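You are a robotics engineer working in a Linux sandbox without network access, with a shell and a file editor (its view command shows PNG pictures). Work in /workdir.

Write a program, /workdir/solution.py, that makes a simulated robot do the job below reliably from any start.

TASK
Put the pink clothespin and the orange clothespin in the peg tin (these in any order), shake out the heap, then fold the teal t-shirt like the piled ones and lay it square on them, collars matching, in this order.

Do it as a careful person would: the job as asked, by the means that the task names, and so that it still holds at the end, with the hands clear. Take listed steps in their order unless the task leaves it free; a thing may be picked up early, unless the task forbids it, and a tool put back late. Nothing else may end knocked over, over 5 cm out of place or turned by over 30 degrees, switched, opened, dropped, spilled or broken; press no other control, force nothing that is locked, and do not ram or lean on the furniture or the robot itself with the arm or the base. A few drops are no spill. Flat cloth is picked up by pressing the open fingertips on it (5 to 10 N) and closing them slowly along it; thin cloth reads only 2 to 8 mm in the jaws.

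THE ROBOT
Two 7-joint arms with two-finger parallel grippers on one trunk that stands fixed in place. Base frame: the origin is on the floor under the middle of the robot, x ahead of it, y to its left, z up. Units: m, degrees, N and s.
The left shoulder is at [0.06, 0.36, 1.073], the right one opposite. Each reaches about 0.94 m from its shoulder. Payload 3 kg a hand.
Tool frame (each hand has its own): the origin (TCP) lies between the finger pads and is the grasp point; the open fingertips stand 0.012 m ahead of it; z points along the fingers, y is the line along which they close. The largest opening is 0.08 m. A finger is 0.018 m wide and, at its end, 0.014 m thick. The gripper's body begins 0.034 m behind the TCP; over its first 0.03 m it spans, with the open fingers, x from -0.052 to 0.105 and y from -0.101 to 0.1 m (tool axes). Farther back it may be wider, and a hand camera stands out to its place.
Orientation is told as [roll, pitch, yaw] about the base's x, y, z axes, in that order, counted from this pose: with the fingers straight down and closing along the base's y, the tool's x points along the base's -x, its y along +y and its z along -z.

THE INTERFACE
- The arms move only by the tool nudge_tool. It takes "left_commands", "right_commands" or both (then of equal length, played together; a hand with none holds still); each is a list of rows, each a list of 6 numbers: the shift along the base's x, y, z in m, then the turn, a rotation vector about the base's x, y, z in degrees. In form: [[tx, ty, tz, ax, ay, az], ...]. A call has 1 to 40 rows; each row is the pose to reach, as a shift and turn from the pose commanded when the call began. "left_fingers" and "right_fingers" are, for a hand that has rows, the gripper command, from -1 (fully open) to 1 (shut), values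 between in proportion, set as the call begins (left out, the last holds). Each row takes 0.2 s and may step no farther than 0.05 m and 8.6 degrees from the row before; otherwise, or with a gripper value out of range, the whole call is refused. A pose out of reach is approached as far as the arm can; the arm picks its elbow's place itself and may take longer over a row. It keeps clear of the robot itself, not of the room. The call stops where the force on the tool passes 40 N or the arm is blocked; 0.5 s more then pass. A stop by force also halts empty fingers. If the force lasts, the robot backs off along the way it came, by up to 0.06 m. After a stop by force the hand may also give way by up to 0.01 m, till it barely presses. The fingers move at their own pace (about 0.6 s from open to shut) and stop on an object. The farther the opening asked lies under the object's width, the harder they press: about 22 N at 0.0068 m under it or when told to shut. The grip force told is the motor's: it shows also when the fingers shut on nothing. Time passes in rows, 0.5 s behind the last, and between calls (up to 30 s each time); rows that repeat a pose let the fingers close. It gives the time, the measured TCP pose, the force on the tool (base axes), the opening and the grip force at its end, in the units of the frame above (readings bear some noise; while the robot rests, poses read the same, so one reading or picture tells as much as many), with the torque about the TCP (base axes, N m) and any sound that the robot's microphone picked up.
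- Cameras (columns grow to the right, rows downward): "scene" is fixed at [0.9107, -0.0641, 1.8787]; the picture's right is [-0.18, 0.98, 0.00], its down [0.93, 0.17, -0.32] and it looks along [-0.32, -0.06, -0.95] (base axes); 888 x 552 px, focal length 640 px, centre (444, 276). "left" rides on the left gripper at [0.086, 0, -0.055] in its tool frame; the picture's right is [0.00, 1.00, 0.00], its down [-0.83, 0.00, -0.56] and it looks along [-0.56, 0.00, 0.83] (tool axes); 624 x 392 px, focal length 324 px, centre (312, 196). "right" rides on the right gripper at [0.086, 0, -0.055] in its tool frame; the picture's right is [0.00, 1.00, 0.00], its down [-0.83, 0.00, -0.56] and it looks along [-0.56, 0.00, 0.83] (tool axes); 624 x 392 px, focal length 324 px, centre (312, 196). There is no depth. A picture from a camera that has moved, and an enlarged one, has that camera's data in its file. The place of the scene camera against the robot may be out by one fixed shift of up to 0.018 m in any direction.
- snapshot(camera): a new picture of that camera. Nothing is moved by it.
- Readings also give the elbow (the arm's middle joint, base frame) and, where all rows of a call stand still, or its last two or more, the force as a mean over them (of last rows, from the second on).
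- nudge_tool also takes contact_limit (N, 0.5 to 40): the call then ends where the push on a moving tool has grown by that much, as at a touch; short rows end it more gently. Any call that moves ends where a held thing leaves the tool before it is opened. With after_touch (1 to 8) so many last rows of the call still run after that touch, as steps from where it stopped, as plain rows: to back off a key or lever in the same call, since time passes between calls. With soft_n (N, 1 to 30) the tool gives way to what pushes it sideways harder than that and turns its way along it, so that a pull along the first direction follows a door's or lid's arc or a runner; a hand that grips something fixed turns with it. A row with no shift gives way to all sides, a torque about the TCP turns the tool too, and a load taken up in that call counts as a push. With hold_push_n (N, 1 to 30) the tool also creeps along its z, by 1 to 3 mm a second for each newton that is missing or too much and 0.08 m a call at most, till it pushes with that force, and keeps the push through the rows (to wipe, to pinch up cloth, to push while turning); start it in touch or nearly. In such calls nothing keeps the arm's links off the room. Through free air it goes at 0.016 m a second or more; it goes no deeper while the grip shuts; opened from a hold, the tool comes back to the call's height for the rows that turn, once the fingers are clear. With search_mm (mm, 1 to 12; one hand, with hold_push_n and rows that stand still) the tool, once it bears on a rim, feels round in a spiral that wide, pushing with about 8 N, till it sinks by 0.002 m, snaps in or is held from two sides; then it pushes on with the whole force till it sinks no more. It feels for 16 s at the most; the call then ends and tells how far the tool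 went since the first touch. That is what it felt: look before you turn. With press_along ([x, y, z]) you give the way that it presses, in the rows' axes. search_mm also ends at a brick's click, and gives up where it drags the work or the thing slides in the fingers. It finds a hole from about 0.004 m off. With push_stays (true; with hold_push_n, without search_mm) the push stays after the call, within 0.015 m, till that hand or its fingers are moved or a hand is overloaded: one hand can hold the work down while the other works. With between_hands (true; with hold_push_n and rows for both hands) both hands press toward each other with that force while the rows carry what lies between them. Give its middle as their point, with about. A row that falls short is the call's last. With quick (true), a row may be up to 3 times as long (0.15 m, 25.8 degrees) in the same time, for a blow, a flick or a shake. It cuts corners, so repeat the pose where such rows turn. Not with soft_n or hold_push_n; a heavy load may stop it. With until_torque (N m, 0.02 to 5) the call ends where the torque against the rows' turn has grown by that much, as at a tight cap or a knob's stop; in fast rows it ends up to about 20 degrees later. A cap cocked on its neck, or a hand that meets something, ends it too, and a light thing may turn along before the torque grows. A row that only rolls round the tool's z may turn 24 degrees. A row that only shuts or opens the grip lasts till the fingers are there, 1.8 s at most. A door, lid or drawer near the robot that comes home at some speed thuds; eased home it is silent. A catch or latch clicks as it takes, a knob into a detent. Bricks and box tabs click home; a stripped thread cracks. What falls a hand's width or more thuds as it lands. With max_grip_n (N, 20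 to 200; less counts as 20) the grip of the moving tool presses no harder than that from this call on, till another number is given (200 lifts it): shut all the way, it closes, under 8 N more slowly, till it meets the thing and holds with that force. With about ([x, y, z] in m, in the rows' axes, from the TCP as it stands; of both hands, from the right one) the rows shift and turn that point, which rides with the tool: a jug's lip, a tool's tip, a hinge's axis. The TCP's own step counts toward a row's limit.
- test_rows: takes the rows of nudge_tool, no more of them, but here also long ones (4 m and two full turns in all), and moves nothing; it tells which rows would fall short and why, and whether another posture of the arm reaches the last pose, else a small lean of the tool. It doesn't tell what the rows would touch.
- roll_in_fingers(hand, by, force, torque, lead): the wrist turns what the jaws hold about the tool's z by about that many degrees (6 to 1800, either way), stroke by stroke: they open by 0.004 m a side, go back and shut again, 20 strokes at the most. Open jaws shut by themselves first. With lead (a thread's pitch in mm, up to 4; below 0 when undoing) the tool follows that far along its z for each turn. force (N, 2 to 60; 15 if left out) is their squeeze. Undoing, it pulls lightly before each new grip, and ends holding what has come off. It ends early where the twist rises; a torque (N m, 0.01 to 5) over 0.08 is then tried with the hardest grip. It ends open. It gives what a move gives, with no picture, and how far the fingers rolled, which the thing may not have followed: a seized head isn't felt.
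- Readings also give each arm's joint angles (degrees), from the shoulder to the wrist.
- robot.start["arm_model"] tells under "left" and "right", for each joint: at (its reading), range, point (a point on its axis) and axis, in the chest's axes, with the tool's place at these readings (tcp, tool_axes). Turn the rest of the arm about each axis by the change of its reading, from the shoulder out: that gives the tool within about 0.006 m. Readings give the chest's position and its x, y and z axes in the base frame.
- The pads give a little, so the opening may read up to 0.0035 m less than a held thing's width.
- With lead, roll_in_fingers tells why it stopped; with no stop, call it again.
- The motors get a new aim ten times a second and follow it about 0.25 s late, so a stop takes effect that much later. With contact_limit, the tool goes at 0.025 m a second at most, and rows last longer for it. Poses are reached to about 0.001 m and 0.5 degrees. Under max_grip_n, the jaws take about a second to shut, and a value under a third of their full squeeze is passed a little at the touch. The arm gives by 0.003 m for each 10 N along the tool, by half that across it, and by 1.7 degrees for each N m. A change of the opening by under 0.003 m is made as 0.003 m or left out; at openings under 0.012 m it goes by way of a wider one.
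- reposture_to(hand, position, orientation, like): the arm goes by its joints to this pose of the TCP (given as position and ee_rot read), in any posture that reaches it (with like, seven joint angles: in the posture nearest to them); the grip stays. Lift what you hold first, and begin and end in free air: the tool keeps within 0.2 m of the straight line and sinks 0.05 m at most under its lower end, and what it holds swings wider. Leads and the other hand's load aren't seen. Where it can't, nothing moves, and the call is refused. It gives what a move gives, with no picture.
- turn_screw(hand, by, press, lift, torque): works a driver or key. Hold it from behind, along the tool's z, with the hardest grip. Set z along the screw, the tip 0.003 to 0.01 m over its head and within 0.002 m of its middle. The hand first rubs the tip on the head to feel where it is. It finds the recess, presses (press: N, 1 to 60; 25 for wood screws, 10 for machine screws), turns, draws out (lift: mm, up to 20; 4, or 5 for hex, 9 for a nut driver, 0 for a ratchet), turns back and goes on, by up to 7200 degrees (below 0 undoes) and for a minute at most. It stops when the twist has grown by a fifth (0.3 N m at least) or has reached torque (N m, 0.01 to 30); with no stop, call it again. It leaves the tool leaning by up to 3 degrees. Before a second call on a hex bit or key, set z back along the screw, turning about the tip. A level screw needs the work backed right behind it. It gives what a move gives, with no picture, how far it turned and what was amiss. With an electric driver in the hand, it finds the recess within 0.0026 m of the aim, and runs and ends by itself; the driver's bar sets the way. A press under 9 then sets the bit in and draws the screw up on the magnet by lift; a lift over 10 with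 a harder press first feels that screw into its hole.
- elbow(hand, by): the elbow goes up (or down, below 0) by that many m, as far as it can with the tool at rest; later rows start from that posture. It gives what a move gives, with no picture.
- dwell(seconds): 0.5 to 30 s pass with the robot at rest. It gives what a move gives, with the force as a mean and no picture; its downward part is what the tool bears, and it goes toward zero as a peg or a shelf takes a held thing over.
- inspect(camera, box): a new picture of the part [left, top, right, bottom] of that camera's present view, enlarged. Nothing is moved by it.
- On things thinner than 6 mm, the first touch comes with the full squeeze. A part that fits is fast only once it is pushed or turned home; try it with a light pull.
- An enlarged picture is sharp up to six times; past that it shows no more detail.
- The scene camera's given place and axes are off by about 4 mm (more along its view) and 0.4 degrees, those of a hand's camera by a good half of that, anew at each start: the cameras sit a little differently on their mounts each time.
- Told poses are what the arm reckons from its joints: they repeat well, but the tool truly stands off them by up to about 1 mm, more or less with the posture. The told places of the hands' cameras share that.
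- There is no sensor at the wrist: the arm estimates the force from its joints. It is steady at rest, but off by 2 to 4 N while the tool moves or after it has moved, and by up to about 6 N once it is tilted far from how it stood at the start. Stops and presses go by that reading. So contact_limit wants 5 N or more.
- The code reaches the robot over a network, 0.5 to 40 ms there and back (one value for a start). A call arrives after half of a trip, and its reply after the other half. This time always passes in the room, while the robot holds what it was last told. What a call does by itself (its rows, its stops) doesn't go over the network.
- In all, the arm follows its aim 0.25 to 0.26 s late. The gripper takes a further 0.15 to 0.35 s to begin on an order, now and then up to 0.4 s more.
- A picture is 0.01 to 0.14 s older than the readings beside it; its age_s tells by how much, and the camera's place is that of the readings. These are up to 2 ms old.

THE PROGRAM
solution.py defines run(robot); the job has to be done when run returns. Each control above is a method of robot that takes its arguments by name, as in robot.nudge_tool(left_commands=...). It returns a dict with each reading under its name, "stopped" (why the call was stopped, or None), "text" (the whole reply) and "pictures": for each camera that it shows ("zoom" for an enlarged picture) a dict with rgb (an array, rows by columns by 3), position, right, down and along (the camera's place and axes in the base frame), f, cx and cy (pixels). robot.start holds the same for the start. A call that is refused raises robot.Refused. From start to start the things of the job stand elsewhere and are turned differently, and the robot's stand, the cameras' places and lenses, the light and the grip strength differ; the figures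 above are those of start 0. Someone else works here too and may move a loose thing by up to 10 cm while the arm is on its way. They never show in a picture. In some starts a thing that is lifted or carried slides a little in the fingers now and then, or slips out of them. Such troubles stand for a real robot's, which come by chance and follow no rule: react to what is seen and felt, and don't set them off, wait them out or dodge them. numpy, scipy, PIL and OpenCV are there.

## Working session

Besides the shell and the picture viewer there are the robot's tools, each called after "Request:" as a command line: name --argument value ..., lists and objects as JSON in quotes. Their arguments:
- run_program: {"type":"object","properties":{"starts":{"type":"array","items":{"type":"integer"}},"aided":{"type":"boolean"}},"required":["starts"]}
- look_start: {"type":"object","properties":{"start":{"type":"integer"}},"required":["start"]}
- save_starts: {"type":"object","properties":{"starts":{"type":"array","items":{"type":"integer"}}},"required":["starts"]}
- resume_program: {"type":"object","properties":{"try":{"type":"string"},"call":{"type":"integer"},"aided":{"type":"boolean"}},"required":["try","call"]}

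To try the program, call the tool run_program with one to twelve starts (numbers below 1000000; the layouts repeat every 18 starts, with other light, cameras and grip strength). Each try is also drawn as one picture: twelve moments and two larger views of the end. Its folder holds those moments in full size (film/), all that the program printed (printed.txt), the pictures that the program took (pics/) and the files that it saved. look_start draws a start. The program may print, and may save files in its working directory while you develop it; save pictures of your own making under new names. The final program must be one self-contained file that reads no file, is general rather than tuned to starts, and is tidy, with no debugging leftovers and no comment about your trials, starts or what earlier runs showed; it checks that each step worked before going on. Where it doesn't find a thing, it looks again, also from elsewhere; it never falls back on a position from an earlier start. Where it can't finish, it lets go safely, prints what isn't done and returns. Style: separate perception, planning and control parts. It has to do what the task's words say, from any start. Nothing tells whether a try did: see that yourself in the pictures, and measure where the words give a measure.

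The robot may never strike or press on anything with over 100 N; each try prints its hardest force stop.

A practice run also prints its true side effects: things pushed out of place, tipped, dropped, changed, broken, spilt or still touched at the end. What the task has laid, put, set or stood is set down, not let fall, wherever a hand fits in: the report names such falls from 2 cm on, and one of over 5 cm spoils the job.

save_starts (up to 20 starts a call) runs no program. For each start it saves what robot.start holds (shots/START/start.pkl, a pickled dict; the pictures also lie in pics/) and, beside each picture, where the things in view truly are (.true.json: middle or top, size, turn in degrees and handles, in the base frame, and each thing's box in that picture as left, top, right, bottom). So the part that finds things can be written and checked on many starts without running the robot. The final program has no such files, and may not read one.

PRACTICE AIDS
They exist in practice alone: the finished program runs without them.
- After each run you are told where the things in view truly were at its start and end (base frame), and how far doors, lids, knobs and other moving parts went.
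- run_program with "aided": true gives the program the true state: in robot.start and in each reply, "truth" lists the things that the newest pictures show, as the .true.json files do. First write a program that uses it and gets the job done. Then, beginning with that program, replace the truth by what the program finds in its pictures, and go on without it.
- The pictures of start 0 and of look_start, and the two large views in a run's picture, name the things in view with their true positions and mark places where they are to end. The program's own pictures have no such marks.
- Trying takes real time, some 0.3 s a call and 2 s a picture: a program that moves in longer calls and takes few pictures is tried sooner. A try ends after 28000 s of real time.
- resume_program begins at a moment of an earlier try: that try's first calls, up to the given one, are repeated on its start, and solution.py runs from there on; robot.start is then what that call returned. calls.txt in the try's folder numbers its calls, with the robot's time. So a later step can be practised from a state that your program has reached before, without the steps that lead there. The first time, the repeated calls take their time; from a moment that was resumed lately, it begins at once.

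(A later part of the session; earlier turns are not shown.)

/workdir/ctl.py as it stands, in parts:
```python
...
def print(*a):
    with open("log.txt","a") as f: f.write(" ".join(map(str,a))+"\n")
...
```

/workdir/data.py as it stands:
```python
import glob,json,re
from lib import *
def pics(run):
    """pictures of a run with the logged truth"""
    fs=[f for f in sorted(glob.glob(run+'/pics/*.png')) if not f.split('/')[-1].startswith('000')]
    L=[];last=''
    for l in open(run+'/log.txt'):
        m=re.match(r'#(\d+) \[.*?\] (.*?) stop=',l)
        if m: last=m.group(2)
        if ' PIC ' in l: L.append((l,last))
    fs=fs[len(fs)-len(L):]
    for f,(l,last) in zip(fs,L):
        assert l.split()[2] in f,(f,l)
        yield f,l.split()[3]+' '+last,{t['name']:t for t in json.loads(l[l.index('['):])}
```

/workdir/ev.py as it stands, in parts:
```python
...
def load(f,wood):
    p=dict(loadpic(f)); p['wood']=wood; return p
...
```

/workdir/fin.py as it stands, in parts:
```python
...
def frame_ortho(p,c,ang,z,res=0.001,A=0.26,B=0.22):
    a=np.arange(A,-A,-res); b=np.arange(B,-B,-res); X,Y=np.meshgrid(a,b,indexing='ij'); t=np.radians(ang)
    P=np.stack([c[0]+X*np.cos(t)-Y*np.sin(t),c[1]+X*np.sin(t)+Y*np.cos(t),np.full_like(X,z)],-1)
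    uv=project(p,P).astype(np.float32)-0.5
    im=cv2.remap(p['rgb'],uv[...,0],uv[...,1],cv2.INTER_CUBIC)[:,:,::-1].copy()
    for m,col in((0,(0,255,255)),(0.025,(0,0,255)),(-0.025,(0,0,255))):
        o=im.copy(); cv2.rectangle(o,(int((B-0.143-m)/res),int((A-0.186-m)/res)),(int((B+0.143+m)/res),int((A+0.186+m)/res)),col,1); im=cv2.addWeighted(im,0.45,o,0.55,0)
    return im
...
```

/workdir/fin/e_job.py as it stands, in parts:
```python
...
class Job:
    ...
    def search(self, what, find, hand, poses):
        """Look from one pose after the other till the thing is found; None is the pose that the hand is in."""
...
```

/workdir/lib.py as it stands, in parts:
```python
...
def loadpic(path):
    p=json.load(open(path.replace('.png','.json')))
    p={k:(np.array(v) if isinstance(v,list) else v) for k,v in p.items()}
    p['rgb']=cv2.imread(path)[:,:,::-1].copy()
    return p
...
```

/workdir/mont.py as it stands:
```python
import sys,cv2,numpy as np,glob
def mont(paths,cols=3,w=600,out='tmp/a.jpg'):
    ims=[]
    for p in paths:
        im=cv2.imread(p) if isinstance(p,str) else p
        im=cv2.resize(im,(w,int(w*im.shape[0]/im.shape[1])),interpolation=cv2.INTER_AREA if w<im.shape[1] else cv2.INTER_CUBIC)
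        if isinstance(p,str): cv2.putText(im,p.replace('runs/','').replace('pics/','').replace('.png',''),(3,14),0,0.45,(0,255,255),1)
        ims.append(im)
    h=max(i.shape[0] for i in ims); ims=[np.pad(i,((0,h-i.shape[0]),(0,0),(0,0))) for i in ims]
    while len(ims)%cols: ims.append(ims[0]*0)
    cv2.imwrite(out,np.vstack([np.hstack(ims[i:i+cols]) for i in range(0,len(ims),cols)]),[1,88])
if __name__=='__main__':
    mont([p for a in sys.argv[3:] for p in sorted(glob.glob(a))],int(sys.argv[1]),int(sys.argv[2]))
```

```bash
cd /workdir && for r in 028 029; do python ev.py "${r}_*" 2>&1 | cut -c1-150; cp tmp/a1.jpg tmp/a1_$r.jpg; done; python - <<'E'
import glob,re
for run in sorted(glob.glob('/workdir/runs/02[89]_*')):
    try: L=open(run+'/log.txt').read().split('\n')
    except: continue
    idx=[i for i,l in enumerate(L) if l.startswith('#') and 'lay_on_pile' in l and 'look' not in l]
    if len(idx)<2: continue
    i=idx[1]
    print(run[14:],[l for l in L if 'SPAN' in l][-1][-12:],L[i+1][:110],'||',L[i+2][:110])
E
```

```text
028_start18  err [26, 5] far [140, -135] mid [143, -135] near [148, -123] Lend [-188, 153] M [-185, 152] Rend [-184, 155] | turned [645, -420] -42 hom
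028_start20  err [18, 5] far [145, -143] mid [147, -146] near [148, -144] Lend [-184, 157] M [-186, 149] Rend [-184, 150] | turned [665, -434] -41 hom
028_start21  err [16, 3] far [131, -134] mid [135, -139] near [143, -132] Lend [-183, 158] M [-185, 151] Rend [-189, 158] | turned [650, -429] -42 hom
028_start22  err [16, 12] far [149, -133] mid [148, -138] near [146, -139] Lend [-195, 155] M [-186, 151] Rend [-186, 153] | turned [655, -422] -40 ho
028_start24  err [16, 2] far [141, -138] mid [141, -142] near [145, -134] Lend [-181, 165] M [-172, 164] Rend [-170, 169] | turned [659, -422] -36 hom
028_start25  err [14, 8] far [150, -135] mid [147, -137] near [150, -133] Lend [-191, 158] M [-188, 153] Rend [-185, 149] | turned [665, -419] -37 hom
028_start26  err [23, 3] far [136, -130] mid [138, -133] near [144, -130] Lend [-183, 151] M [-186, 144] Rend [-189, 147] | turned [665, -424] -38 hom
028_start28  err [19, 11] far [133, -140] mid [135, -141] near [140, -139] Lend [-196, 145] M [-193, 146] Rend [-193, 152] | turned [663, -431] -39 ho
028_start30  err [17, 10] far [133, -131] mid [135, -135] near [136, -130] Lend [-196, 148] M [-188, 148] Rend [-185, 158] | turned [663, -438] -40 ho
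028_start31  err [23, 13] far [140, -138] mid [142, -143] near [146, -129] Lend [-199, 151] M [-191, 147] Rend [-186, 151] | turned [666, -431] -40 ho
028_start32  err [16, 5] far [135, -141] mid [141, -142] near [148, -132] Lend [-189, 155] M [-181, 157] Rend [-169, 157] | turned [662, -422] -37 hom
028_start34  err [21, 5] far [141, -125] mid [141, -129] near [148, -128] Lend [-183, 159] M [-182, 156] Rend [-179, 164] | turned [645, -424] -43 hom
029_start37  err [19, 18] far [131, -128] mid [134, -129] near [140, -131] Lend [-184, 155] M [-201, 155] Rend [-182, 157] | turned [664, -435] -40 ho
029_start38  err [17, 8] far [144, -137] mid [149, -145] near [151, -131] Lend [-185, 161] M [-185, 163] Rend [-187, 160] | turned [655, -423] -40 hom
029_start39  err [14, 2] far [131, -140] mid [138, -140] near [144, -134] Lend [-179, 157] M [-181, 150] Rend [-186, 154] | turned [648, -427] -42 hom
029_start41  err [26, 9] far [139, -127] mid [143, -129] near [148, -119] Lend [-192, 145] M [-192, 145] Rend [-194, 154] | turned [664, -431] -39 hom
029_start43  err [30, 12] far [146, -130] mid [152, -129] near [154, -142] Lend [-187, 164] M [-180, 157] Rend [-158, 156] | turned [659, -418] -39 ho
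029_start45  err [11, 4] far [134, -140] mid [135, -145] near [142, -135] Lend [-190, 155] M [-185, 156] Rend [-180, 162] | turned [654, -426] -40 hom
029_start47  err [22, 9] far [140, -143] mid [142, -144] near [145, -149] Lend [-194, 149] M [-186, 144] Rend [-188, 140] | turned [658, -421] -36 hom
runs/029_start48 no fold
029_start50  err [25, 8] far [148, -135] mid [145, -141] near [145, -130] Lend [-192, 161] M [-184, 160] Rend [-163, 166] | turned [667, -426] -37 hom
029_start51  err [23, 8] far [134, -129] mid [137, -132] near [142, -128] Lend [-193, 150] M [-177, 143] Rend [-167, 147] | turned [666, -431] -40 hom
runs/029_start52 no fold
029_start53  err [24, 8] far [146, -133] mid [145, -133] near [145, -125] Lend [-190, 152] M [-186, 143] Rend [-182, 148] | turned [657, -427] -37 hom
028_start18 SPAN 0.2453      l [0.5509, -0.2611, 1.2873] [-6.7, -35.2, -39.8] F [-0.2, -0.1, -1.9] gap 0.0035 grip 38.7 q [56.6, 26.9, ||      r [0.7396, -0.4273, 1.2787] [-7.2, 9.6, 137.4] F [-0.7, -2.3, -1.0] gap 0.0061 grip 39.4 q [-26.5, 20.3, 
028_start20 SPAN 0.2454      l [0.5677, -0.2758, 1.2891] [-9.6, -40.8, -36.5] F [3.5, 2.1, 0.5] gap 0.0036 grip 32.3 q [57.1, 29.1, -8 ||      r [0.7596, -0.4398, 1.2782] [-8.1, 11.6, 138.5] F [-0.4, 1.5, -0.1] gap 0.0066 grip 31.5 q [-25.5, 24.0, 
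028_start21 SPAN 0.2471      l [0.5544, -0.268, 1.2888] [-7.3, -37.0, -39.1] F [2.0, -0.2, -2.8] gap 0.004 grip 23.7 q [48.1, 27.8, 5. ||      r [0.7445, -0.4393, 1.2779] [-7.3, 9.5, 137.7] F [-0.5, 2.1, 0.6] gap 0.0068 grip 19.4 q [-28.6, 22.5, 30
028_start22 SPAN 0.246      l [0.5543, -0.2651, 1.2892] [-8.3, -35.1, -37.1] F [-0.2, -0.3, 0.5] gap 0.0039 grip 19.3 q [49.3, 28.4,  ||      r [0.7495, -0.4289, 1.2764] [-6.8, 9.6, 139.9] F [0.4, 0.2, -0.1] gap 0.0063 grip 19.2 q [-28.9, 24.2, 33
028_start24 SPAN 0.2448      l [0.5507, -0.2686, 1.2888] [-11.7, -36.5, -33.1] F [-1.2, 0.0, 0.1] gap 0.003 grip 24.5 q [43.3, 27.2, 1 ||      r [0.7531, -0.4191, 1.2779] [-6.7, 9.9, 142.5] F [-0.2, -1.5, -1.3] gap 0.0063 grip 21.2 q [-28.2, 25.0, 
028_start25 SPAN 0.2453      l [0.5556, -0.2669, 1.2883] [-11.7, -36.5, -32.5] F [-3.4, 0.9, -2.1] gap 0.0035 grip 38.0 q [47.2, 27.3, ||      r [0.7593, -0.4174, 1.2781] [-7.7, 11.8, 142.6] F [0.0, 0.1, -0.5] gap 0.0056 grip 38.4 q [-27.9, 24.2, 3
028_start26 SPAN 0.2455      l [0.5578, -0.2717, 1.2886] [-10.8, -36.6, -34.0] F [-1.1, -1.4, -1.4] gap 0.0036 grip 35.2 q [51.8, 28.8 ||      r [0.7593, -0.4269, 1.2775] [-7.6, 11.8, 141.7] F [-1.0, 1.7, -1.3] gap 0.0069 grip 18.4 q [-31.8, 25.6, 
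028_start28 SPAN 0.2459      l [0.5606, -0.2746, 1.2889] [-9.9, -39.0, -36.1] F [1.4, -0.5, -0.5] gap 0.0039 grip 34.9 q [55.5, 28.6,  ||      r [0.758, -0.4358, 1.278] [-8.0, 11.9, 139.8] F [-1.7, 1.2, 0.0] gap 0.0066 grip 17.5 q [-26.9, 23.4, 29.
028_start30 SPAN 0.2461      l [0.5624, -0.2799, 1.2892] [-10.8, -40.9, -35.3] F [-0.7, 0.3, -1.8] gap 0.0032 grip 37.7 q [50.6, 28.7, ||      r [0.7583, -0.4441, 1.277] [-8.1, 11.5, 139.2] F [-0.3, -0.7, 1.6] gap 0.0065 grip 18.0 q [-27.2, 24.1, 2
028_start31 SPAN 0.2453      l [0.566, -0.2718, 1.2884] [-9.3, -38.9, -36.4] F [-0.3, -1.8, -2.7] gap 0.0043 grip 24.8 q [65.5, 30.4,  ||      r [0.7594, -0.4351, 1.2779] [-8.0, 11.8, 139.0] F [-3.2, 1.6, -1.2] gap 0.0062 grip 21.7 q [-26.4, 23.9, 
028_start32 SPAN 0.246      l [0.5552, -0.2689, 1.2869] [-11.1, -36.4, -33.3] F [2.0, -1.9, -0.1] gap 0.0035 grip 27.1 q [48.1, 27.7, ||      r [0.7575, -0.4221, 1.2783] [-7.3, 12.0, 142.2] F [-0.5, -0.8, -2.9] gap 0.0077 grip 17.5 q [-24.4, 22.9,
028_start34 SPAN 0.2454      l [0.5516, -0.2618, 1.2888] [-6.5, -35.3, -40.4] F [0.6, -2.4, -4.3] gap 0.0051 grip 30.2 q [48.5, 27.3,  ||      r [0.7382, -0.4338, 1.2783] [-7.4, 9.5, 136.7] F [-1.2, 0.1, 0.1] gap 0.0068 grip 17.2 q [-30.2, 20.6, 32
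029_start37 SPAN 0.2465      l [0.5634, -0.2772, 1.289] [-9.4, -38.8, -36.7] F [-0.7, -3.6, -2.1] gap 0.0047 grip 4.9 q [52.8, 29.8, - ||      r [0.7585, -0.4397, 1.2781] [-7.8, 11.6, 139.6] F [0.0, -1.8, -2.4] gap 0.0068 grip 2.6 q [-28.4, 24.6, 3
029_start38 SPAN 0.2458      l [0.5556, -0.2634, 1.2871] [-8.5, -37.3, -37.7] F [3.2, -0.6, 0.8] gap 0.004 grip 6.1 q [47.8, 26.4, 5.3 ||      r [0.7487, -0.4278, 1.2782] [-6.9, 10.0, 139.2] F [-1.9, 1.3, -1.0] gap 0.007 grip 10.8 q [-27.9, 23.4, 3
029_start39 SPAN 0.246      l [0.5563, -0.2641, 1.2892] [-7.0, -37.4, -40.2] F [0.9, -2.6, -2.8] gap 0.0048 grip 39.2 q [38.8, 27.9,  ||      r [0.7419, -0.4365, 1.279] [-7.0, 9.6, 136.4] F [-1.8, 1.2, 0.3] gap 0.0068 grip 17.2 q [-28.0, 21.8, 30.
029_start41 SPAN 0.2465      l [0.5628, -0.2742, 1.2883] [-9.3, -39.3, -36.5] F [3.0, -0.2, 0.3] gap 0.0039 grip 35.5 q [51.5, 28.5, 0 ||      r [0.7601, -0.4357, 1.2787] [-7.9, 11.9, 139.8] F [0.6, -1.1, -2.5] gap 0.0045 grip 36.3 q [-25.8, 24.1, 
029_start43 SPAN 0.2457      l [0.558, -0.2622, 1.2895] [-8.3, -34.7, -36.7] F [2.6, -2.9, -2.0] gap 0.0046 grip 5.1 q [46.1, 28.9, 8. ||      r [0.7542, -0.4229, 1.2791] [-6.9, 9.9, 140.1] F [-0.5, 0.8, 0.0] gap 0.0076 grip 6.9 q [-24.9, 24.6, 29.
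029_start45 SPAN 0.2464      l [0.5533, -0.2682, 1.2886] [-9.4, -37.2, -36.5] F [0.2, 1.8, -1.2] gap 0.0041 grip 37.9 q [41.2, 27.7, 1 ||      r [0.7489, -0.4312, 1.2782] [-6.8, 10.0, 139.5] F [1.1, -1.1, 0.8] gap 0.0063 grip 20.1 q [-27.6, 23.5, 3
029_start47 SPAN 0.2459      l [0.5512, -0.2677, 1.2893] [-11.5, -36.1, -33.0] F [-1.1, 0.3, -4.6] gap 0.0046 grip 33.3 q [48.5, 27.1, ||      r [0.7533, -0.4204, 1.2776] [-6.9, 9.9, 142.7] F [-2.1, 2.0, -0.4] gap 0.004 grip 32.9 q [-26.0, 24.3, 30
029_start50 SPAN 0.246      l [0.5622, -0.2728, 1.287] [-11.1, -38.7, -33.6] F [-1.1, -0.6, -0.8] gap 0.0032 grip 7.0 q [53.8, 28.3,  ||      r [0.7619, -0.4276, 1.2765] [-7.4, 11.8, 141.2] F [0.4, 1.2, -2.2] gap 0.0065 grip 11.7 q [-26.4, 24.8, 3
029_start51 SPAN 0.2451      l [0.5648, -0.2735, 1.289] [-9.7, -38.7, -36.0] F [0.9, -3.7, 0.3] gap 0.0037 grip 31.9 q [67.1, 31.0, -2 ||      r [0.7595, -0.4367, 1.2779] [-7.9, 11.9, 140.2] F [-2.3, 3.1, 1.5] gap 0.0074 grip 6.7 q [-24.7, 23.5, 26
029_start53 SPAN 0.2461      l [0.5525, -0.2702, 1.2878] [-11.7, -36.5, -32.6] F [0.0, 0.5, -0.9] gap 0.0036 grip 43.5 q [52.4, 27.3,  ||      r [0.7552, -0.4222, 1.2783] [-7.7, 11.8, 142.4] F [-1.2, 0.6, 2.0] gap 0.0065 grip 20.4 q [-26.6, 22.6, 3
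```

```bash
cd /workdir && python - <<'E'
import cv2,numpy as np
a=cv2.imread('tmp/a1_028.jpg'); b=cv2.imread('tmp/a1_029.jpg')
print(a.shape,b.shape)
c=np.hstack([a,b]); c=cv2.resize(c,None,fx=0.56,fy=0.56,interpolation=cv2.INTER_AREA); cv2.imwrite('tmp/a.jpg',c,[1,90])
E
for r in 026 027; do python ev.py "${r}_*" 2>&1 | cut -c1-125; cp tmp/a1.jpg tmp/a1_$r.jpg; done; python - <<'E'
import cv2,numpy as np
a=cv2.imread('/workdir/tmp/a1_028.jpg'); b=cv2.imread('/workdir/tmp/a1_029.jpg')
c=np.hstack([a,b]); c=cv2.resize(c,None,fx=0.56,fy=0.56,interpolation=cv2.INTER_AREA); cv2.imwrite('/workdir/tmp/b.jpg',c,[1,90])
E
ls runs/027_start1/pics | tail -30 | grep png
```

```text
(1560, 1760, 3) (1560, 1760, 3)
Traceback (most recent call last):
  File "/workdir/ev.py", line 22, in <module>
    a=analyse(r)
  File "/workdir/ev.py", line 16, in analyse
    piles=[find_pile(load(fs[i],wood)) for i in range(1,heap[1]) if J[i]['position'][2]>1.3]
                                                        ~~~~^^^
IndexError: list index out of range
Traceback (most recent call last):
  File "/workdir/ev.py", line 22, in <module>
    a=analyse(r)
  File "/workdir/ev.py", line 16, in analyse
    piles=[find_pile(load(fs[i],wood)) for i in range(1,heap[1]) if J[i]['position'][2]>1.3]
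                                                        ~~~~^^^
IndexError: list index out of range
167_left.png
168_right.png
188_scene.png
192_left.png
202_right.png
212_scene.png
214_scene.png
215_left.png
216_right.png
221_right.png
223_right.png
232_right.png
234_right.png
236_right.png
237_scene.png
```

View /workdir/tmp/b.jpg

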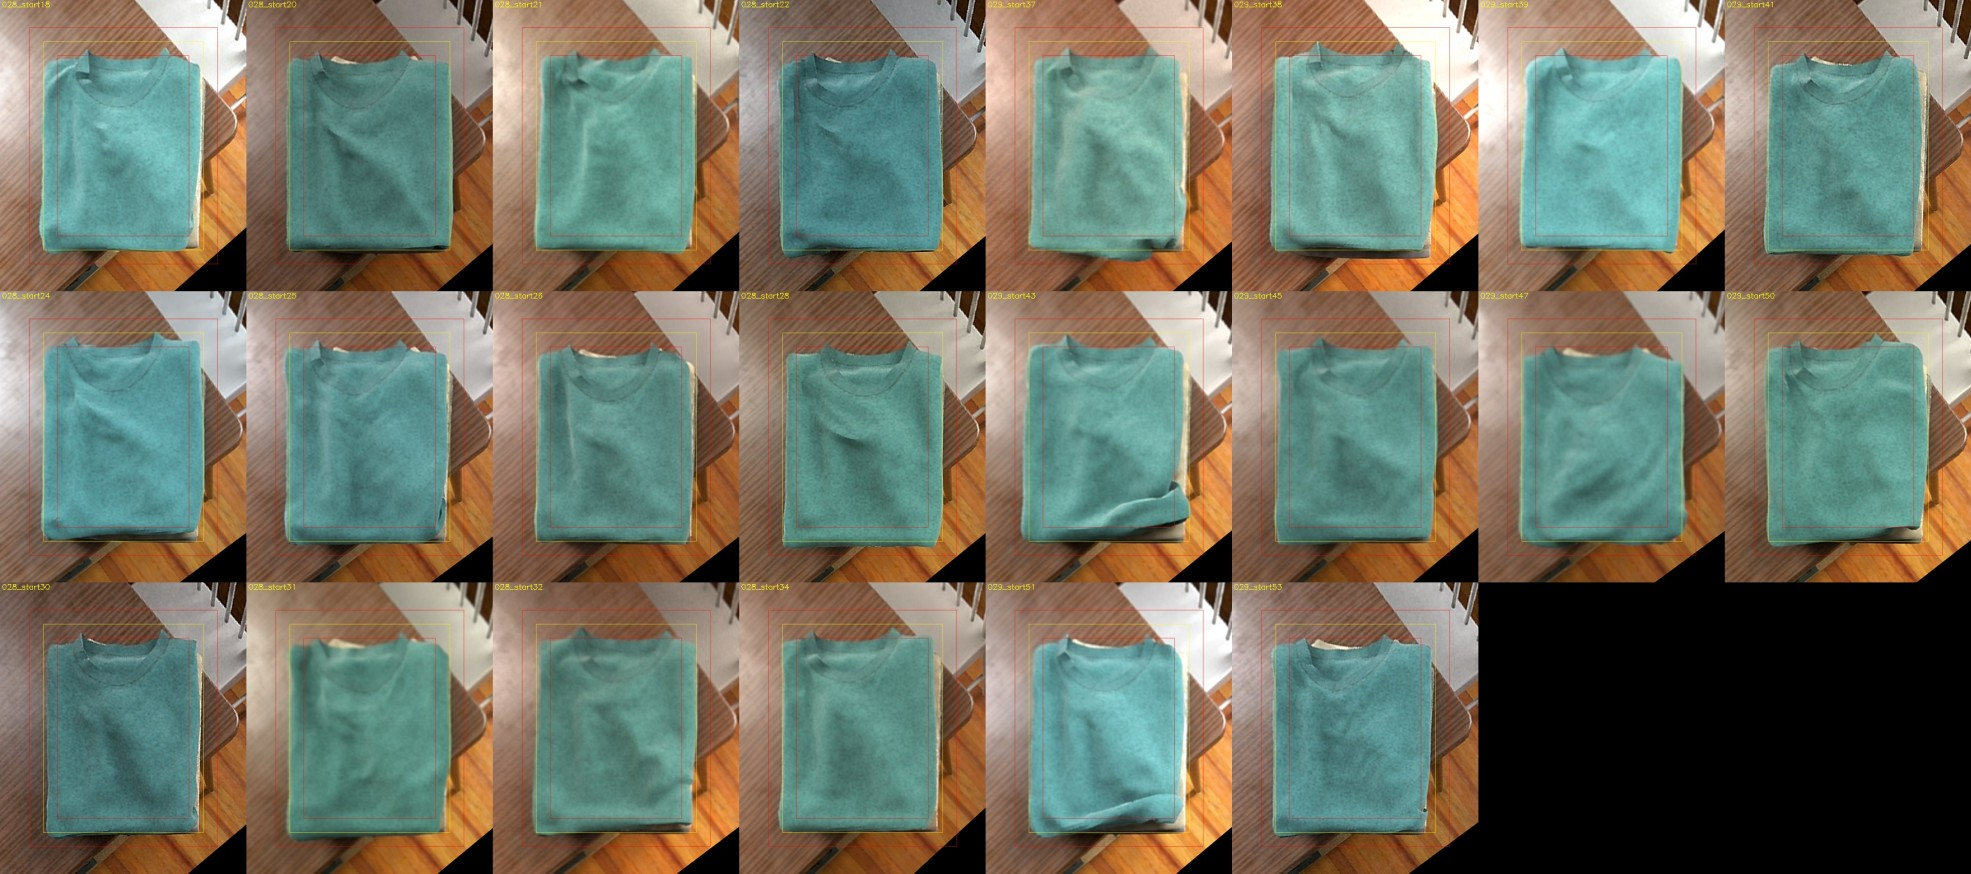

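```bash
cd /workdir && diff runs/028_start18/solution.py runs/029_start37/solution.py | cut -c1-200; echo ======; grep -n -A34 "def pinch(" runs/028_start18/solution.py | cut -c1-160; echo =====; grep -n -A18 "def take_collar_end" runs/028_start18/solution.py | cut -c1-160
```

```text
269c269
<             return Box(stack.centre, stack.angle, PILE_LENGTH, PILE_WIDTH)
---
>             return Box(stack.point(0.008), stack.angle, PILE_LENGTH, PILE_WIDTH)
906c906
<             self.bring_pile(self.pile_home, 0.027, 10, find_stack)
---
>             self.bring_pile(self.pile_home, 0.037, 10, find_stack)
922c922
<                 if not arms.stay([hand], 7, {hand: 0}, max_grip_n=20) and arms.gap(hand) < 0.012:
---
>                 if not arms.stay([hand], 7, {hand: 0}, max_grip_n=100) and arms.gap(hand) < 0.012:
1115c1115
<         peek(self); self.look(LEFT); self.look(RIGHT)
---
>         peek(self)
1125d1124
<         self.look_from(right=(at(self.pile.point(-0.30, -0.03), 0.93), tool(self.pile.angle, 22)))
1155a1155,1180
> 
> 
> def survey(job):
>     x, y = job.pile.centre
>     for aside in (-0.07, 0.0, 0.07):
>         job.look_from(right=((x - 0.16, y + aside, 1.12), tool(0, 0)))
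> 
> def pat_folds(self):
>     arms = self.arms
>     for left, aheads in ((-0.116, (0.09, -0.025, -0.14)), (0.116, (-0.14, -0.025, 0.09))):
>         for ahead in aheads:
>             spot = self.pile.point(ahead, left)
>             high, low, pressed = (reaching(RIGHT, at(spot, PILE_TOP + h), self.pile.angle + 90) for h in (0.085, 0.042, 0.018))
>             arms.travel({RIGHT: [(at(arms.position(RIGHT), max(arms.position(RIGHT)[2], high[0][2])), None), high, low]}, {RIGHT: 0.045})
>             arms.move({RIGHT: [pressed]}, contact_limit=8)
>             note('PAT', arms.position(RIGHT)[2] - PILE_TOP - FINGERTIP)
>     arms.travel({RIGHT: [(at(arms.position(RIGHT), 0.95), None)]})
> 
> _return = Job.return_pile
> def _return_and_pat(self):
>     _return(self)
>     self.arms.travel({LEFT: [((0.5, 0.1, 1.1), tool(-60))]}, quick=True)
>     survey(self)
>     pat_folds(self)
>     survey(self)
> Job.return_pile = _return_and_pat
======
911:    def pinch(self, hand, point, yaw, gap, lean=0, thickness=ONE_PLY):
912-        """Press the open fingertips on the cloth and close them slowly along it, wider apart if too little comes."""
913-        arms, spot = self.arms, at(point, ground(point, self.pile))
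914-        rotation = pinching(hand, spot, yaw, lean)
915-        start = spot - 0.032 * rotation[:, 2]
916-        arms.travel({hand: [(start + [0, 0, 0.07], rotation), (start, rotation)]}, {hand: gap}, max_grip_n=200)
917-        for enough in (thickness, thickness, 0.7 * thickness):
918-            arms.press(hand, 8)
919-            if arms.position(hand)[2] < TABLE + FINGERTIP + 0.0016:     # on the bare top the fingertips would scrape
920-                arms.travel({hand: [(arms.aim[hand][0] + [0, 0, 0.004], None)]}); note('EASE')
921-            for _ in range(4):
922-                if not arms.stay([hand], 7, {hand: 0}, max_grip_n=20) and arms.gap(hand) < 0.012:
923-                    break
924-            note('GAP', hand[0], arms.gap(hand))
925-            if arms.holds_cloth(hand, enough):
926-                arms.stay([hand], max_grip_n=200)
927-                return
928-            gap += 0.01
929-            arms.stay([hand], 4, {hand: gap}, max_grip_n=200)
930-            arms.travel({hand: [(start, rotation)]})
931-        raise Trouble("the cloth did not come into the fingers")
932-
933-    def let_go(self, hands, gap=0.04, lift=0.1):
934-        self.arms.set_gap(hands, gap)
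935-        self.arms.travel({hand: [(self.arms.position(hand) + [0, 0, lift], None)] for hand in hands})
936-
937-    def check_hold(self):
938-        note('HOLD', self.arms.gap(LEFT), self.arms.gap(RIGHT))
939-        if not all(self.arms.holds_cloth(hand) for hand in HANDS):
940-            raise Trouble("the shirt slipped out of the fingers")
941-
942-    def stretch(self, most):
943-        """Draw the hands that far apart, or till the cloth is taut; gives how far apart they are then."""
944-        arms = self.arms
945-        apart = (arms.aim[LEFT][0] - arms.aim[RIGHT][0]) / arms.spread() * (most - arms.spread()) / 2
=====
1088:    def take_collar_end(self):
1089-        """The right hand pinches the shoulder together with the hem that lies under it."""
1090-        arms = self.arms
1091-        line = Place(arms.position(LEFT)[:2], 0.0)
1092-        arms.travel({RIGHT: [((0.60, -0.30, 1.02), tool(90)), ((0.75, -0.26, 1.03), tool(90))]}, rest=1)
1093-        expected = line.point(COLLAR_HALF, -0.145)
1094-        neck, _ = self.search("the collar", lambda picture: find_neck(picture, 0, expected, 0.007), RIGHT,
1095-                              [None, ((0.72, -0.34, 1.12), tool(80, -5))])
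1096-        ahead, left = line.local(neck.centre)
1097-        spot = line.point(min(0.245, LENGTH - ahead - 0.05), 0.3 * (left + 0.145) - 0.010)
1098-        self.pinch(RIGHT, spot, 180, 0.052, thickness=FOUR_PLIES)
1099-        note('ENDGAP', arms.gap(RIGHT), ahead, left, neck.angle)
1100-
1101-    def lay_on_pile(self):
1102-        """Lift the doubled shirt along its left side and lay it on the pile, both sides going under."""
1103-        arms, pile, yaws = self.arms, self.pile, {LEFT: 0, RIGHT: 180}
1104-        start, end = arms.position(LEFT)[:2], arms.position(RIGHT)[:2]
1105-        span = float(np.linalg.norm(end - start))
1106-        lift = ((Place(start, bearing(end - start)), 0.92), (Place(np.array([0.53, -0.14]), -25), 1.29),
```

```bash
cd /workdir && python - <<'E'
import glob,re
for run in ['029_start37','029_start43','029_start51','029_start39']:
    L=open('runs/'+run+'/log.txt').read().split('\n')
    idx=[i for i,l in enumerate(L) if l.startswith('#') and ('take_collar_end' in l or 'lay_on_pile' in l) and 'look' not in l]
    print('==',run)
    for i in idx[1:-2]:
        g=lambda l:re.sub(r'\] \[.*?\] F',' F',l.split(' q ')[0]).strip()
        print(L[i][:135],'|',g(L[i+1]).split('gap')[-1],'|',g(L[i+2]))
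E
```

```text
== 029_start37
#158 [263.9s rt2739] pinch:916 take_collar_end:1098 stop=None |  0.0047 grip 5.0 | r [0.6999, -0.0222, 0.7829 F [0.8, -3.0, 0.5] gap 0.0524 grip 0.0
#160 [272.5s rt2999] pinch:922 take_collar_end:1098 stop=None |  0.0047 grip 4.6 | r [0.7006, -0.0216, 0.7658 F [0.9, -0.8, 5.2] gap 0.0084 grip 6.9
#161 [273.2s rt3017] pinch:926 take_collar_end:1098 stop=None |  0.0047 grip 4.9 | r [0.7006, -0.0216, 0.7658 F [0.8, -1.0, 5.3] gap 0.0084 grip 6.3
#162 [278.3s rt3147] lay_on_pile:1108 fold_shirt:1140 stop=None |  0.0047 grip 5.2 | r [0.7864, -0.3813, 1.2855 F [1.6, -4.2, -2.3] gap 0.0068 grip 2.9
#163 [280.4s rt3194] lay_on_pile:1111 fold_shirt:1140 stop=None |  0.0047 grip 4.9 | r [0.7585, -0.4397, 1.2781 F [0.0, -1.8, -2.4] gap 0.0068 grip 2.6
#165 [286.0s rt3361] lay_on_pile:1114 fold_shirt:1140 stop=None |  0.0047 grip 4.8 | r [0.792, -0.3986, 0.8209 F [0.8, -2.1, -0.5] gap 0.0068 grip 3.6
#167 [288.1s rt3414] lay_on_pile:1116 fold_shirt:1140 stop=None |  0.0298 grip 0.0 | r [0.792, -0.3987, 0.8209 F [1.3, -2.3, -0.4] gap 0.0298 grip 0.1
== 029_start43
#150 [258.3s rt2872] pinch:916 take_collar_end:1098 stop=None |  0.0048 grip 5.6 | r [0.7, -0.0309, 0.7825 F [-1.4, 1.9, -0.2] gap 0.0522 grip 0.1
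#152 [266.9s rt3108] pinch:922 take_collar_end:1098 stop=None |  0.0048 grip 5.7 | r [0.7007, -0.0307, 0.7671 F [1.3, 0.7, 7.8] gap 0.0087 grip 10.5
#153 [267.6s rt3124] pinch:926 take_collar_end:1098 stop=None |  0.0048 grip 5.8 | r [0.7007, -0.0307, 0.7671 F [1.1, 0.6, 7.7] gap 0.0087 grip 10.1
#154 [272.1s rt3242] lay_on_pile:1108 fold_shirt:1140 stop=None |  0.0046 grip 5.0 | r [0.781, -0.3619, 1.2848 F [0.2, -0.8, -1.3] gap 0.0076 grip 7.1
#155 [274.2s rt3287] lay_on_pile:1111 fold_shirt:1140 stop=None |  0.0046 grip 5.1 | r [0.7542, -0.4229, 1.2791 F [-0.5, 0.8, 0.0] gap 0.0076 grip 6.9
#157 [279.7s rt3424] lay_on_pile:1114 fold_shirt:1140 stop=None |  0.0046 grip 6.2 | r [0.787, -0.382, 0.8228 F [-0.4, 1.5, -1.2] gap 0.0076 grip 7.4
#159 [281.8s rt3466] lay_on_pile:1116 fold_shirt:1140 stop=None |  0.0297 grip 0.0 | r [0.7874, -0.3809, 0.8219 F [0.0, 0.8, -0.4] gap 0.0297 grip 0.1
== 029_start51
#167 [271.2s rt2852] pinch:916 take_collar_end:1098 stop=None |  0.0037 grip 31.6 | r [0.6991, -0.0137, 0.7826 F [-0.9, 1.0, 1.6] gap 0.0521 grip 0.0
#170 [281.7s rt3132] pinch:922 take_collar_end:1098 stop=None |  0.0037 grip 31.3 | r [0.6999, -0.0123, 0.7677 F [-0.4, 1.6, 8.4] gap 0.0087 grip 9.7
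#171 [282.4s rt3145] pinch:926 take_collar_end:1098 stop=None |  0.0037 grip 32.3 | r [0.6999, -0.0123, 0.7677 F [-0.5, 1.7, 8.5] gap 0.0087 grip 10.6
#172 [287.1s rt3276] lay_on_pile:1108 fold_shirt:1140 stop=None |  0.0037 grip 32.5 | r [0.7873, -0.3744, 1.2865 F [-1.5, 0.0, 0.0] gap 0.0077 grip 6.9
#173 [289.1s rt3326] lay_on_pile:1111 fold_shirt:1140 stop=None |  0.0037 grip 31.9 | r [0.7595, -0.4367, 1.2779 F [-2.3, 3.1, 1.5] gap 0.0074 grip 6.7
#175 [294.6s rt3485] lay_on_pile:1114 fold_shirt:1140 stop=None |  0.0037 grip 31.9 | r [0.7933, -0.3959, 0.8215 F [-2.4, 1.3, 0.6] gap 0.0077 grip 6.8
#177 [295.9s rt3518] lay_on_pile:1116 fold_shirt:1140 stop=None |  0.0295 grip 0.1 | r [0.7932, -0.3959, 0.8215 F [-1.2, 1.4, 0.3] gap 0.0295 grip 0.1
== 029_start39
#171 [299.1s rt3342] pinch:916 take_collar_end:1098 stop=None |  0.005 grip 38.5 | r [0.6996, -0.0047, 0.7812 F [1.2, 1.8, 0.8] gap 0.0516 grip 0.0
#174 [309.7s rt3531] pinch:922 take_collar_end:1098 stop=None |  0.005 grip 38.5 | r [0.7004, -0.0038, 0.7689 F [0.5, 1.4, 8.2] gap 0.007 grip 19.0
#175 [310.4s rt3543] pinch:926 take_collar_end:1098 stop=None |  0.005 grip 38.6 | r [0.7004, -0.0038, 0.7689 F [0.5, 1.3, 8.1] gap 0.007 grip 18.7
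#176 [315.3s rt3624] lay_on_pile:1108 fold_shirt:1140 stop=None |  0.0048 grip 39.2 | r [0.7734, -0.3778, 1.2862 F [-0.9, 1.5, 0.2] gap 0.0068 grip 17.5
#177 [316.6s rt3659] lay_on_pile:1111 fold_shirt:1140 stop=None |  0.0048 grip 39.2 | r [0.7419, -0.4365, 1.279 F [-1.8, 1.2, 0.3] gap 0.0068 grip 17.2
#179 [322.1s rt3813] lay_on_pile:1114 fold_shirt:1140 stop=None |  0.0048 grip 39.6 | r [0.7781, -0.3995, 0.8219 F [-2.2, 2.2, 0.2] gap 0.0068 grip 17.2
#181 [324.2s rt3866] lay_on_pile:1116 fold_shirt:1140 stop=None |  0.0298 grip 0.0 | r [0.7778, -0.3992, 0.8214 F [-0.5, 0.8, 0.5] gap 0.0298 grip 0.0
```

```bash
cd /workdir && ls runs/030_start69/film; python - <<'E'
import glob,re
for r in sorted(glob.glob('runs/030_*')):
    L=[l.split() for l in open(r+'/calls.txt') if l[0].isdigit()]
    t=[float(l[1]) for l in L]; n=[l[3] if len(l)>3 else l[-1] for l in L]
    s=[i for i,x in enumerate(n) if x=='snapshot']
    # the stretch between two snapshots that holds the long laying move
    best=None
    for a,b in zip(s,s[1:]):
        d=[round(t[i]-t[i-1],1) for i in range(a+1,b)]
        if len(d)>9 and t[a]>200 and any(4.7<x<5.3 for x in d[-5:]): best=(t[a],t[b],d)
    print(r[9:],t[-1],best)
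E
grep -n "lay_on_pile" runs/029_start43/log.txt | cut -c1-120
```

```text
00_0s.png
01_18s.png
02_37s.png
03_60s.png
04_78s.png
05_105s.png
06_128s.png
07_163s.png
08_193s.png
09_237s.png
10_281s.png
11_332s.png
start54 372.9 None
start55 332.2 (260.7, 291.3, [3.4, 2.0, 4.1, 0.7, 4.2, 1.3, 4.9, 5.7, 1.4, 1.6, 1.3])
start58 330.8 (252.4, 289.4, [3.2, 1.9, 3.7, 0.7, 2.4, 0.7, 1.8, 1.9, 3.5, 0.7, 4.2, 1.5, 4.9, 1.3, 1.3, 2.0, 1.3])
start59 361.9 None
start60 361.4 None
start62 339.6 None
start63 348.1 None
start64 343.8 (274.3, 300.6, [3.2, 2.0, 3.7, 0.7, 4.2, 1.4, 4.8, 1.4, 1.4, 2.3, 1.2])
start65 343.0 None
start67 319.4 (246.9, 277.9, [3.1, 1.9, 3.8, 0.7, 3.9, 1.3, 5.1, 5.7, 2.1, 2.2, 1.2])
start69 332.1 (264.4, 292.6, [3.2, 2.8, 1.9, 3.9, 0.7, 3.9, 1.3, 4.9, 1.3, 1.4, 1.7, 1.2])
start71 359.8 None
428:#154 [272.1s rt3242] lay_on_pile:1108 fold_shirt:1140 stop=None
433:#155 [274.2s rt3287] lay_on_pile:1111 fold_shirt:1140 stop=None
438:#157 [279.7s rt3424] lay_on_pile:1114 fold_shirt:1140 stop=None
442:#159 [281.8s rt3466] lay_on_pile:1116 fold_shirt:1140 stop=None
445:#160 [283.9s rt3488] lay_on_pile:1117 fold_shirt:1140 stop=None
448:#161 [285.4s rt3490] lay_on_pile:1119 fold_shirt:1140 stop=None
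```

```bash
cd /workdir && for r in runs/030_*; do echo -n "${r:9} "; ls $r/film | tail -3 | tr '\n' ' '; echo; done; python -c "
import cv2; print(cv2.imread('runs/030_start69/film/10_281s.png').shape)"
```

```text
start54 09_256s.png 10_306s.png 11_373s.png 
start55 09_229s.png 10_287s.png 11_332s.png 
start58 09_225s.png 10_284s.png 11_331s.png 
start59 09_245s.png 10_308s.png 11_362s.png 
start60 09_259s.png 10_308s.png 11_361s.png 
start62 09_233s.png 10_291s.png 11_340s.png 
start63 09_240s.png 10_287s.png 11_348s.png 
start64 09_241s.png 10_283s.png 11_344s.png 
start65 09_243s.png 10_286s.png 11_343s.png 
start67 09_225s.png 10_288s.png 11_319s.png 
start69 09_237s.png 10_281s.png 11_332s.png 
start71 09_254s.png 10_301s.png 11_360s.png 
(400, 640, 3)
```

View /workdir/runs/030_start69/film/10_281s.png

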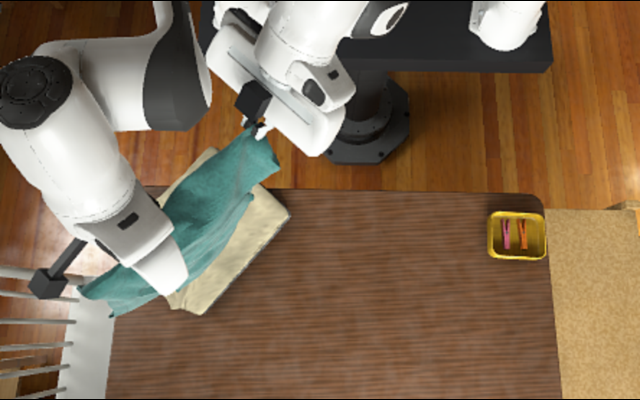

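```bash
cd /workdir && python - <<'E'
import cv2,glob,numpy as np
from mont import mont
A=[]
for s in (69,58,62,63,65,64,54,59,71):
    f=sorted(glob.glob(f'runs/030_start{s}/film/10*'))[0]
    im=cv2.imread(f)[90:340,60:340]; im=cv2.resize(im,None,fx=2.2,fy=2.2,interpolation=cv2.INTER_CUBIC); cv2.putText(im,f[9:],(3,16),0,0.6,(0,255,255),2); A.append(im)
mont(A,3,A[0].shape[1])
E
```

```text
(no output)
```

View /workdir/tmp/a.jpg

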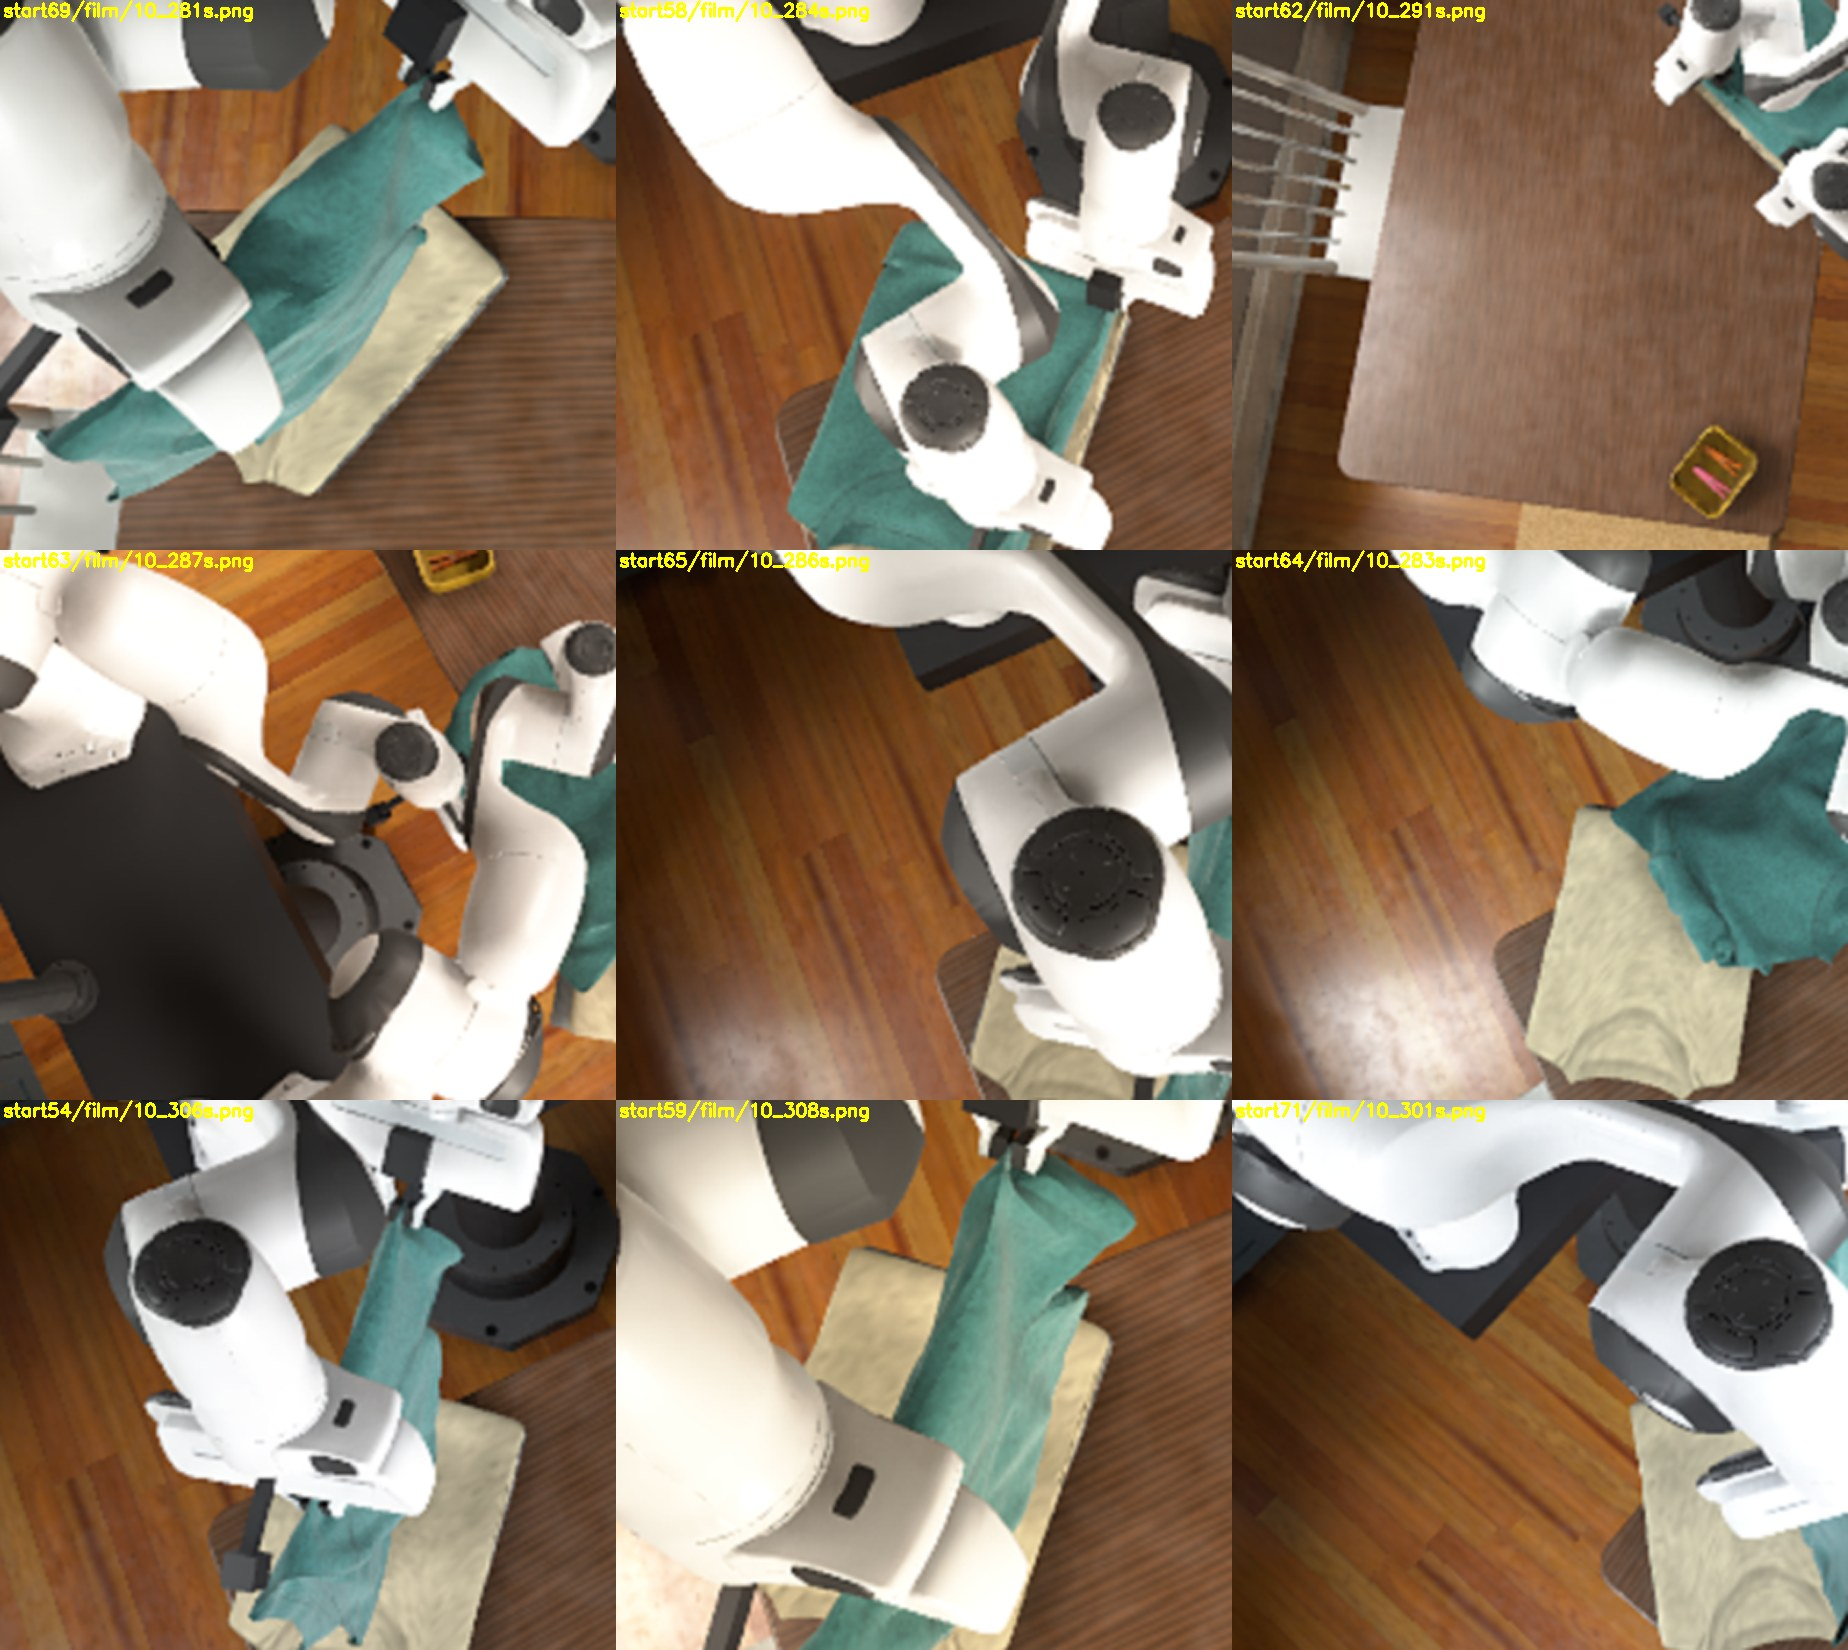

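```bash
cd /workdir && python - <<'E'
import glob,re,json,numpy as np,cv2
from lib import loadpic
from fin import frame_ortho
from mont import mont
A=[]
for run in sorted(glob.glob('runs/02[67]_*')):
    T=open(run+'/log.txt').read(); L=T.split('\n')
    sp=re.findall(r'SPAN (\S+)',T)
    idx=[i for i,l in enumerate(L) if l.startswith('#') and 'stretch' in l and 'lay_on_pile' in l]
    if not idx: print(run,'-'); continue
    i=idx[-1]; P=[np.array(json.loads(re.findall(r'\[.*?\]',L[i+k])[0])) for k in (1,2)]
    gaps=[re.search(r'gap (\S+)',L[i+k]).group(1) for k in (1,2)]
    print(run[5:].ljust(12),'span',sp[-1],'gain %.0f'%(1000*(np.linalg.norm(P[0]-P[1])-float(sp[-1]))),L[i].split('stop=')[-1][:30],gaps,re.findall(r'ENDGAP (\S+)',T)[-1:])
    fs=[f for f in sorted(glob.glob(run+'/pics/*_right.png')) if np.linalg.norm(np.array(json.load(open(f[:-4]+'.json'))['position'])-[0.398,-0.441,1.309])<0.012]
    if fs:
        im=frame_ortho(loadpic(fs[-1]),np.array([0.66,-0.43]),-40,0.797,0.001); cv2.putText(im,run[5:],(3,22),0,0.8,(0,255,255),2); A.append(im)
if A: mont(A,8,240)
E
```

```text
026_start0   span 0.2468 gain 11 stopped in row 1 (left hand):  ['0.0038', '0.0074'] ['0.0074']
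026_start1   span 0.2481 gain 20 stopped in row 1 (right hand): ['0.0027', '0.0068'] ['0.0068']
026_start13  span 0.2453 gain 26 stopped in row 1 (left hand):  ['0.0025', '0.007'] ['0.0076']
026_start14  span 0.2475 gain 11 stopped in row 1 (right hand): ['0.0041', '0.0057'] ['0.0065']
026_start17  span 0.2464 gain 18 stopped in row 1 (right hand): ['0.0022', '0.0063'] ['0.0063']
026_start2   span 0.245 gain 33 stopped in row 1 (right hand): ['0.0027', '0.0057'] ['0.0061']
026_start3   span 0.2439 gain 20 stopped in row 1 (left hand):  ['0.0027', '0.0068'] ['0.0068']
026_start4   span 0.2467 gain 23 stopped in row 1 (left hand):  ['0.0027', '0.0065'] ['0.0065']
026_start5   span 0.2468 gain 16 stopped in row 1 (right hand): ['0.003', '0.0075'] ['0.0084']
026_start7   span 0.2465 gain 32 stopped in row 1 (left hand):  ['0.0035', '0.0065'] ['0.007']
026_start8   span 0.2462 gain 19 stopped in row 1 (left hand):  ['0.0031', '0.0068'] ['0.0073']
runs/026_start9 -
027_start1   span 0.2456 gain 18 stopped in row 1 (left hand):  ['0.0046', '0.0068'] ['0.0072']
027_start10  span 0.2456 gain 40 stopped in row 1 (left hand):  ['0.0', '0.0065'] ['0.0067']
027_start11  span 0.2459 gain 11 stopped in row 1 (left hand):  ['0.0026', '0.0072'] ['0.0077']
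027_start12  span 0.2463 gain 40 stopped in row 1 (left hand):  ['0.0', '0.0065'] ['0.0079']
027_start15  span 0.2462 gain 13 stopped in row 1 (right hand): ['0.0039', '0.0063'] ['0.0064']
027_start16  span 0.2451 gain 16 stopped in row 1 (right hand): ['0.0046', '0.0081'] ['0.0081']
027_start17  span 0.2461 gain 13 stopped in row 1 (right hand): ['0.0045', '0.0063'] ['0.0065']
027_start2   span 0.2442 gain 27 stopped in row 1 (right hand): ['0.0038', '0.0076'] ['0.0084']
027_start5   span 0.2452 gain 23 stopped in row 1 (left hand):  ['0.0036', '0.0084'] ['0.0087']
runs/027_start6 -
027_start7   span 0.2448 gain 38 None ['0.0027', '0.006'] ['0.008']
027_start9   span 0.2471 gain 20 stopped in row 1 (left hand):  ['0.0042', '0.005'] ['0.0059']
```

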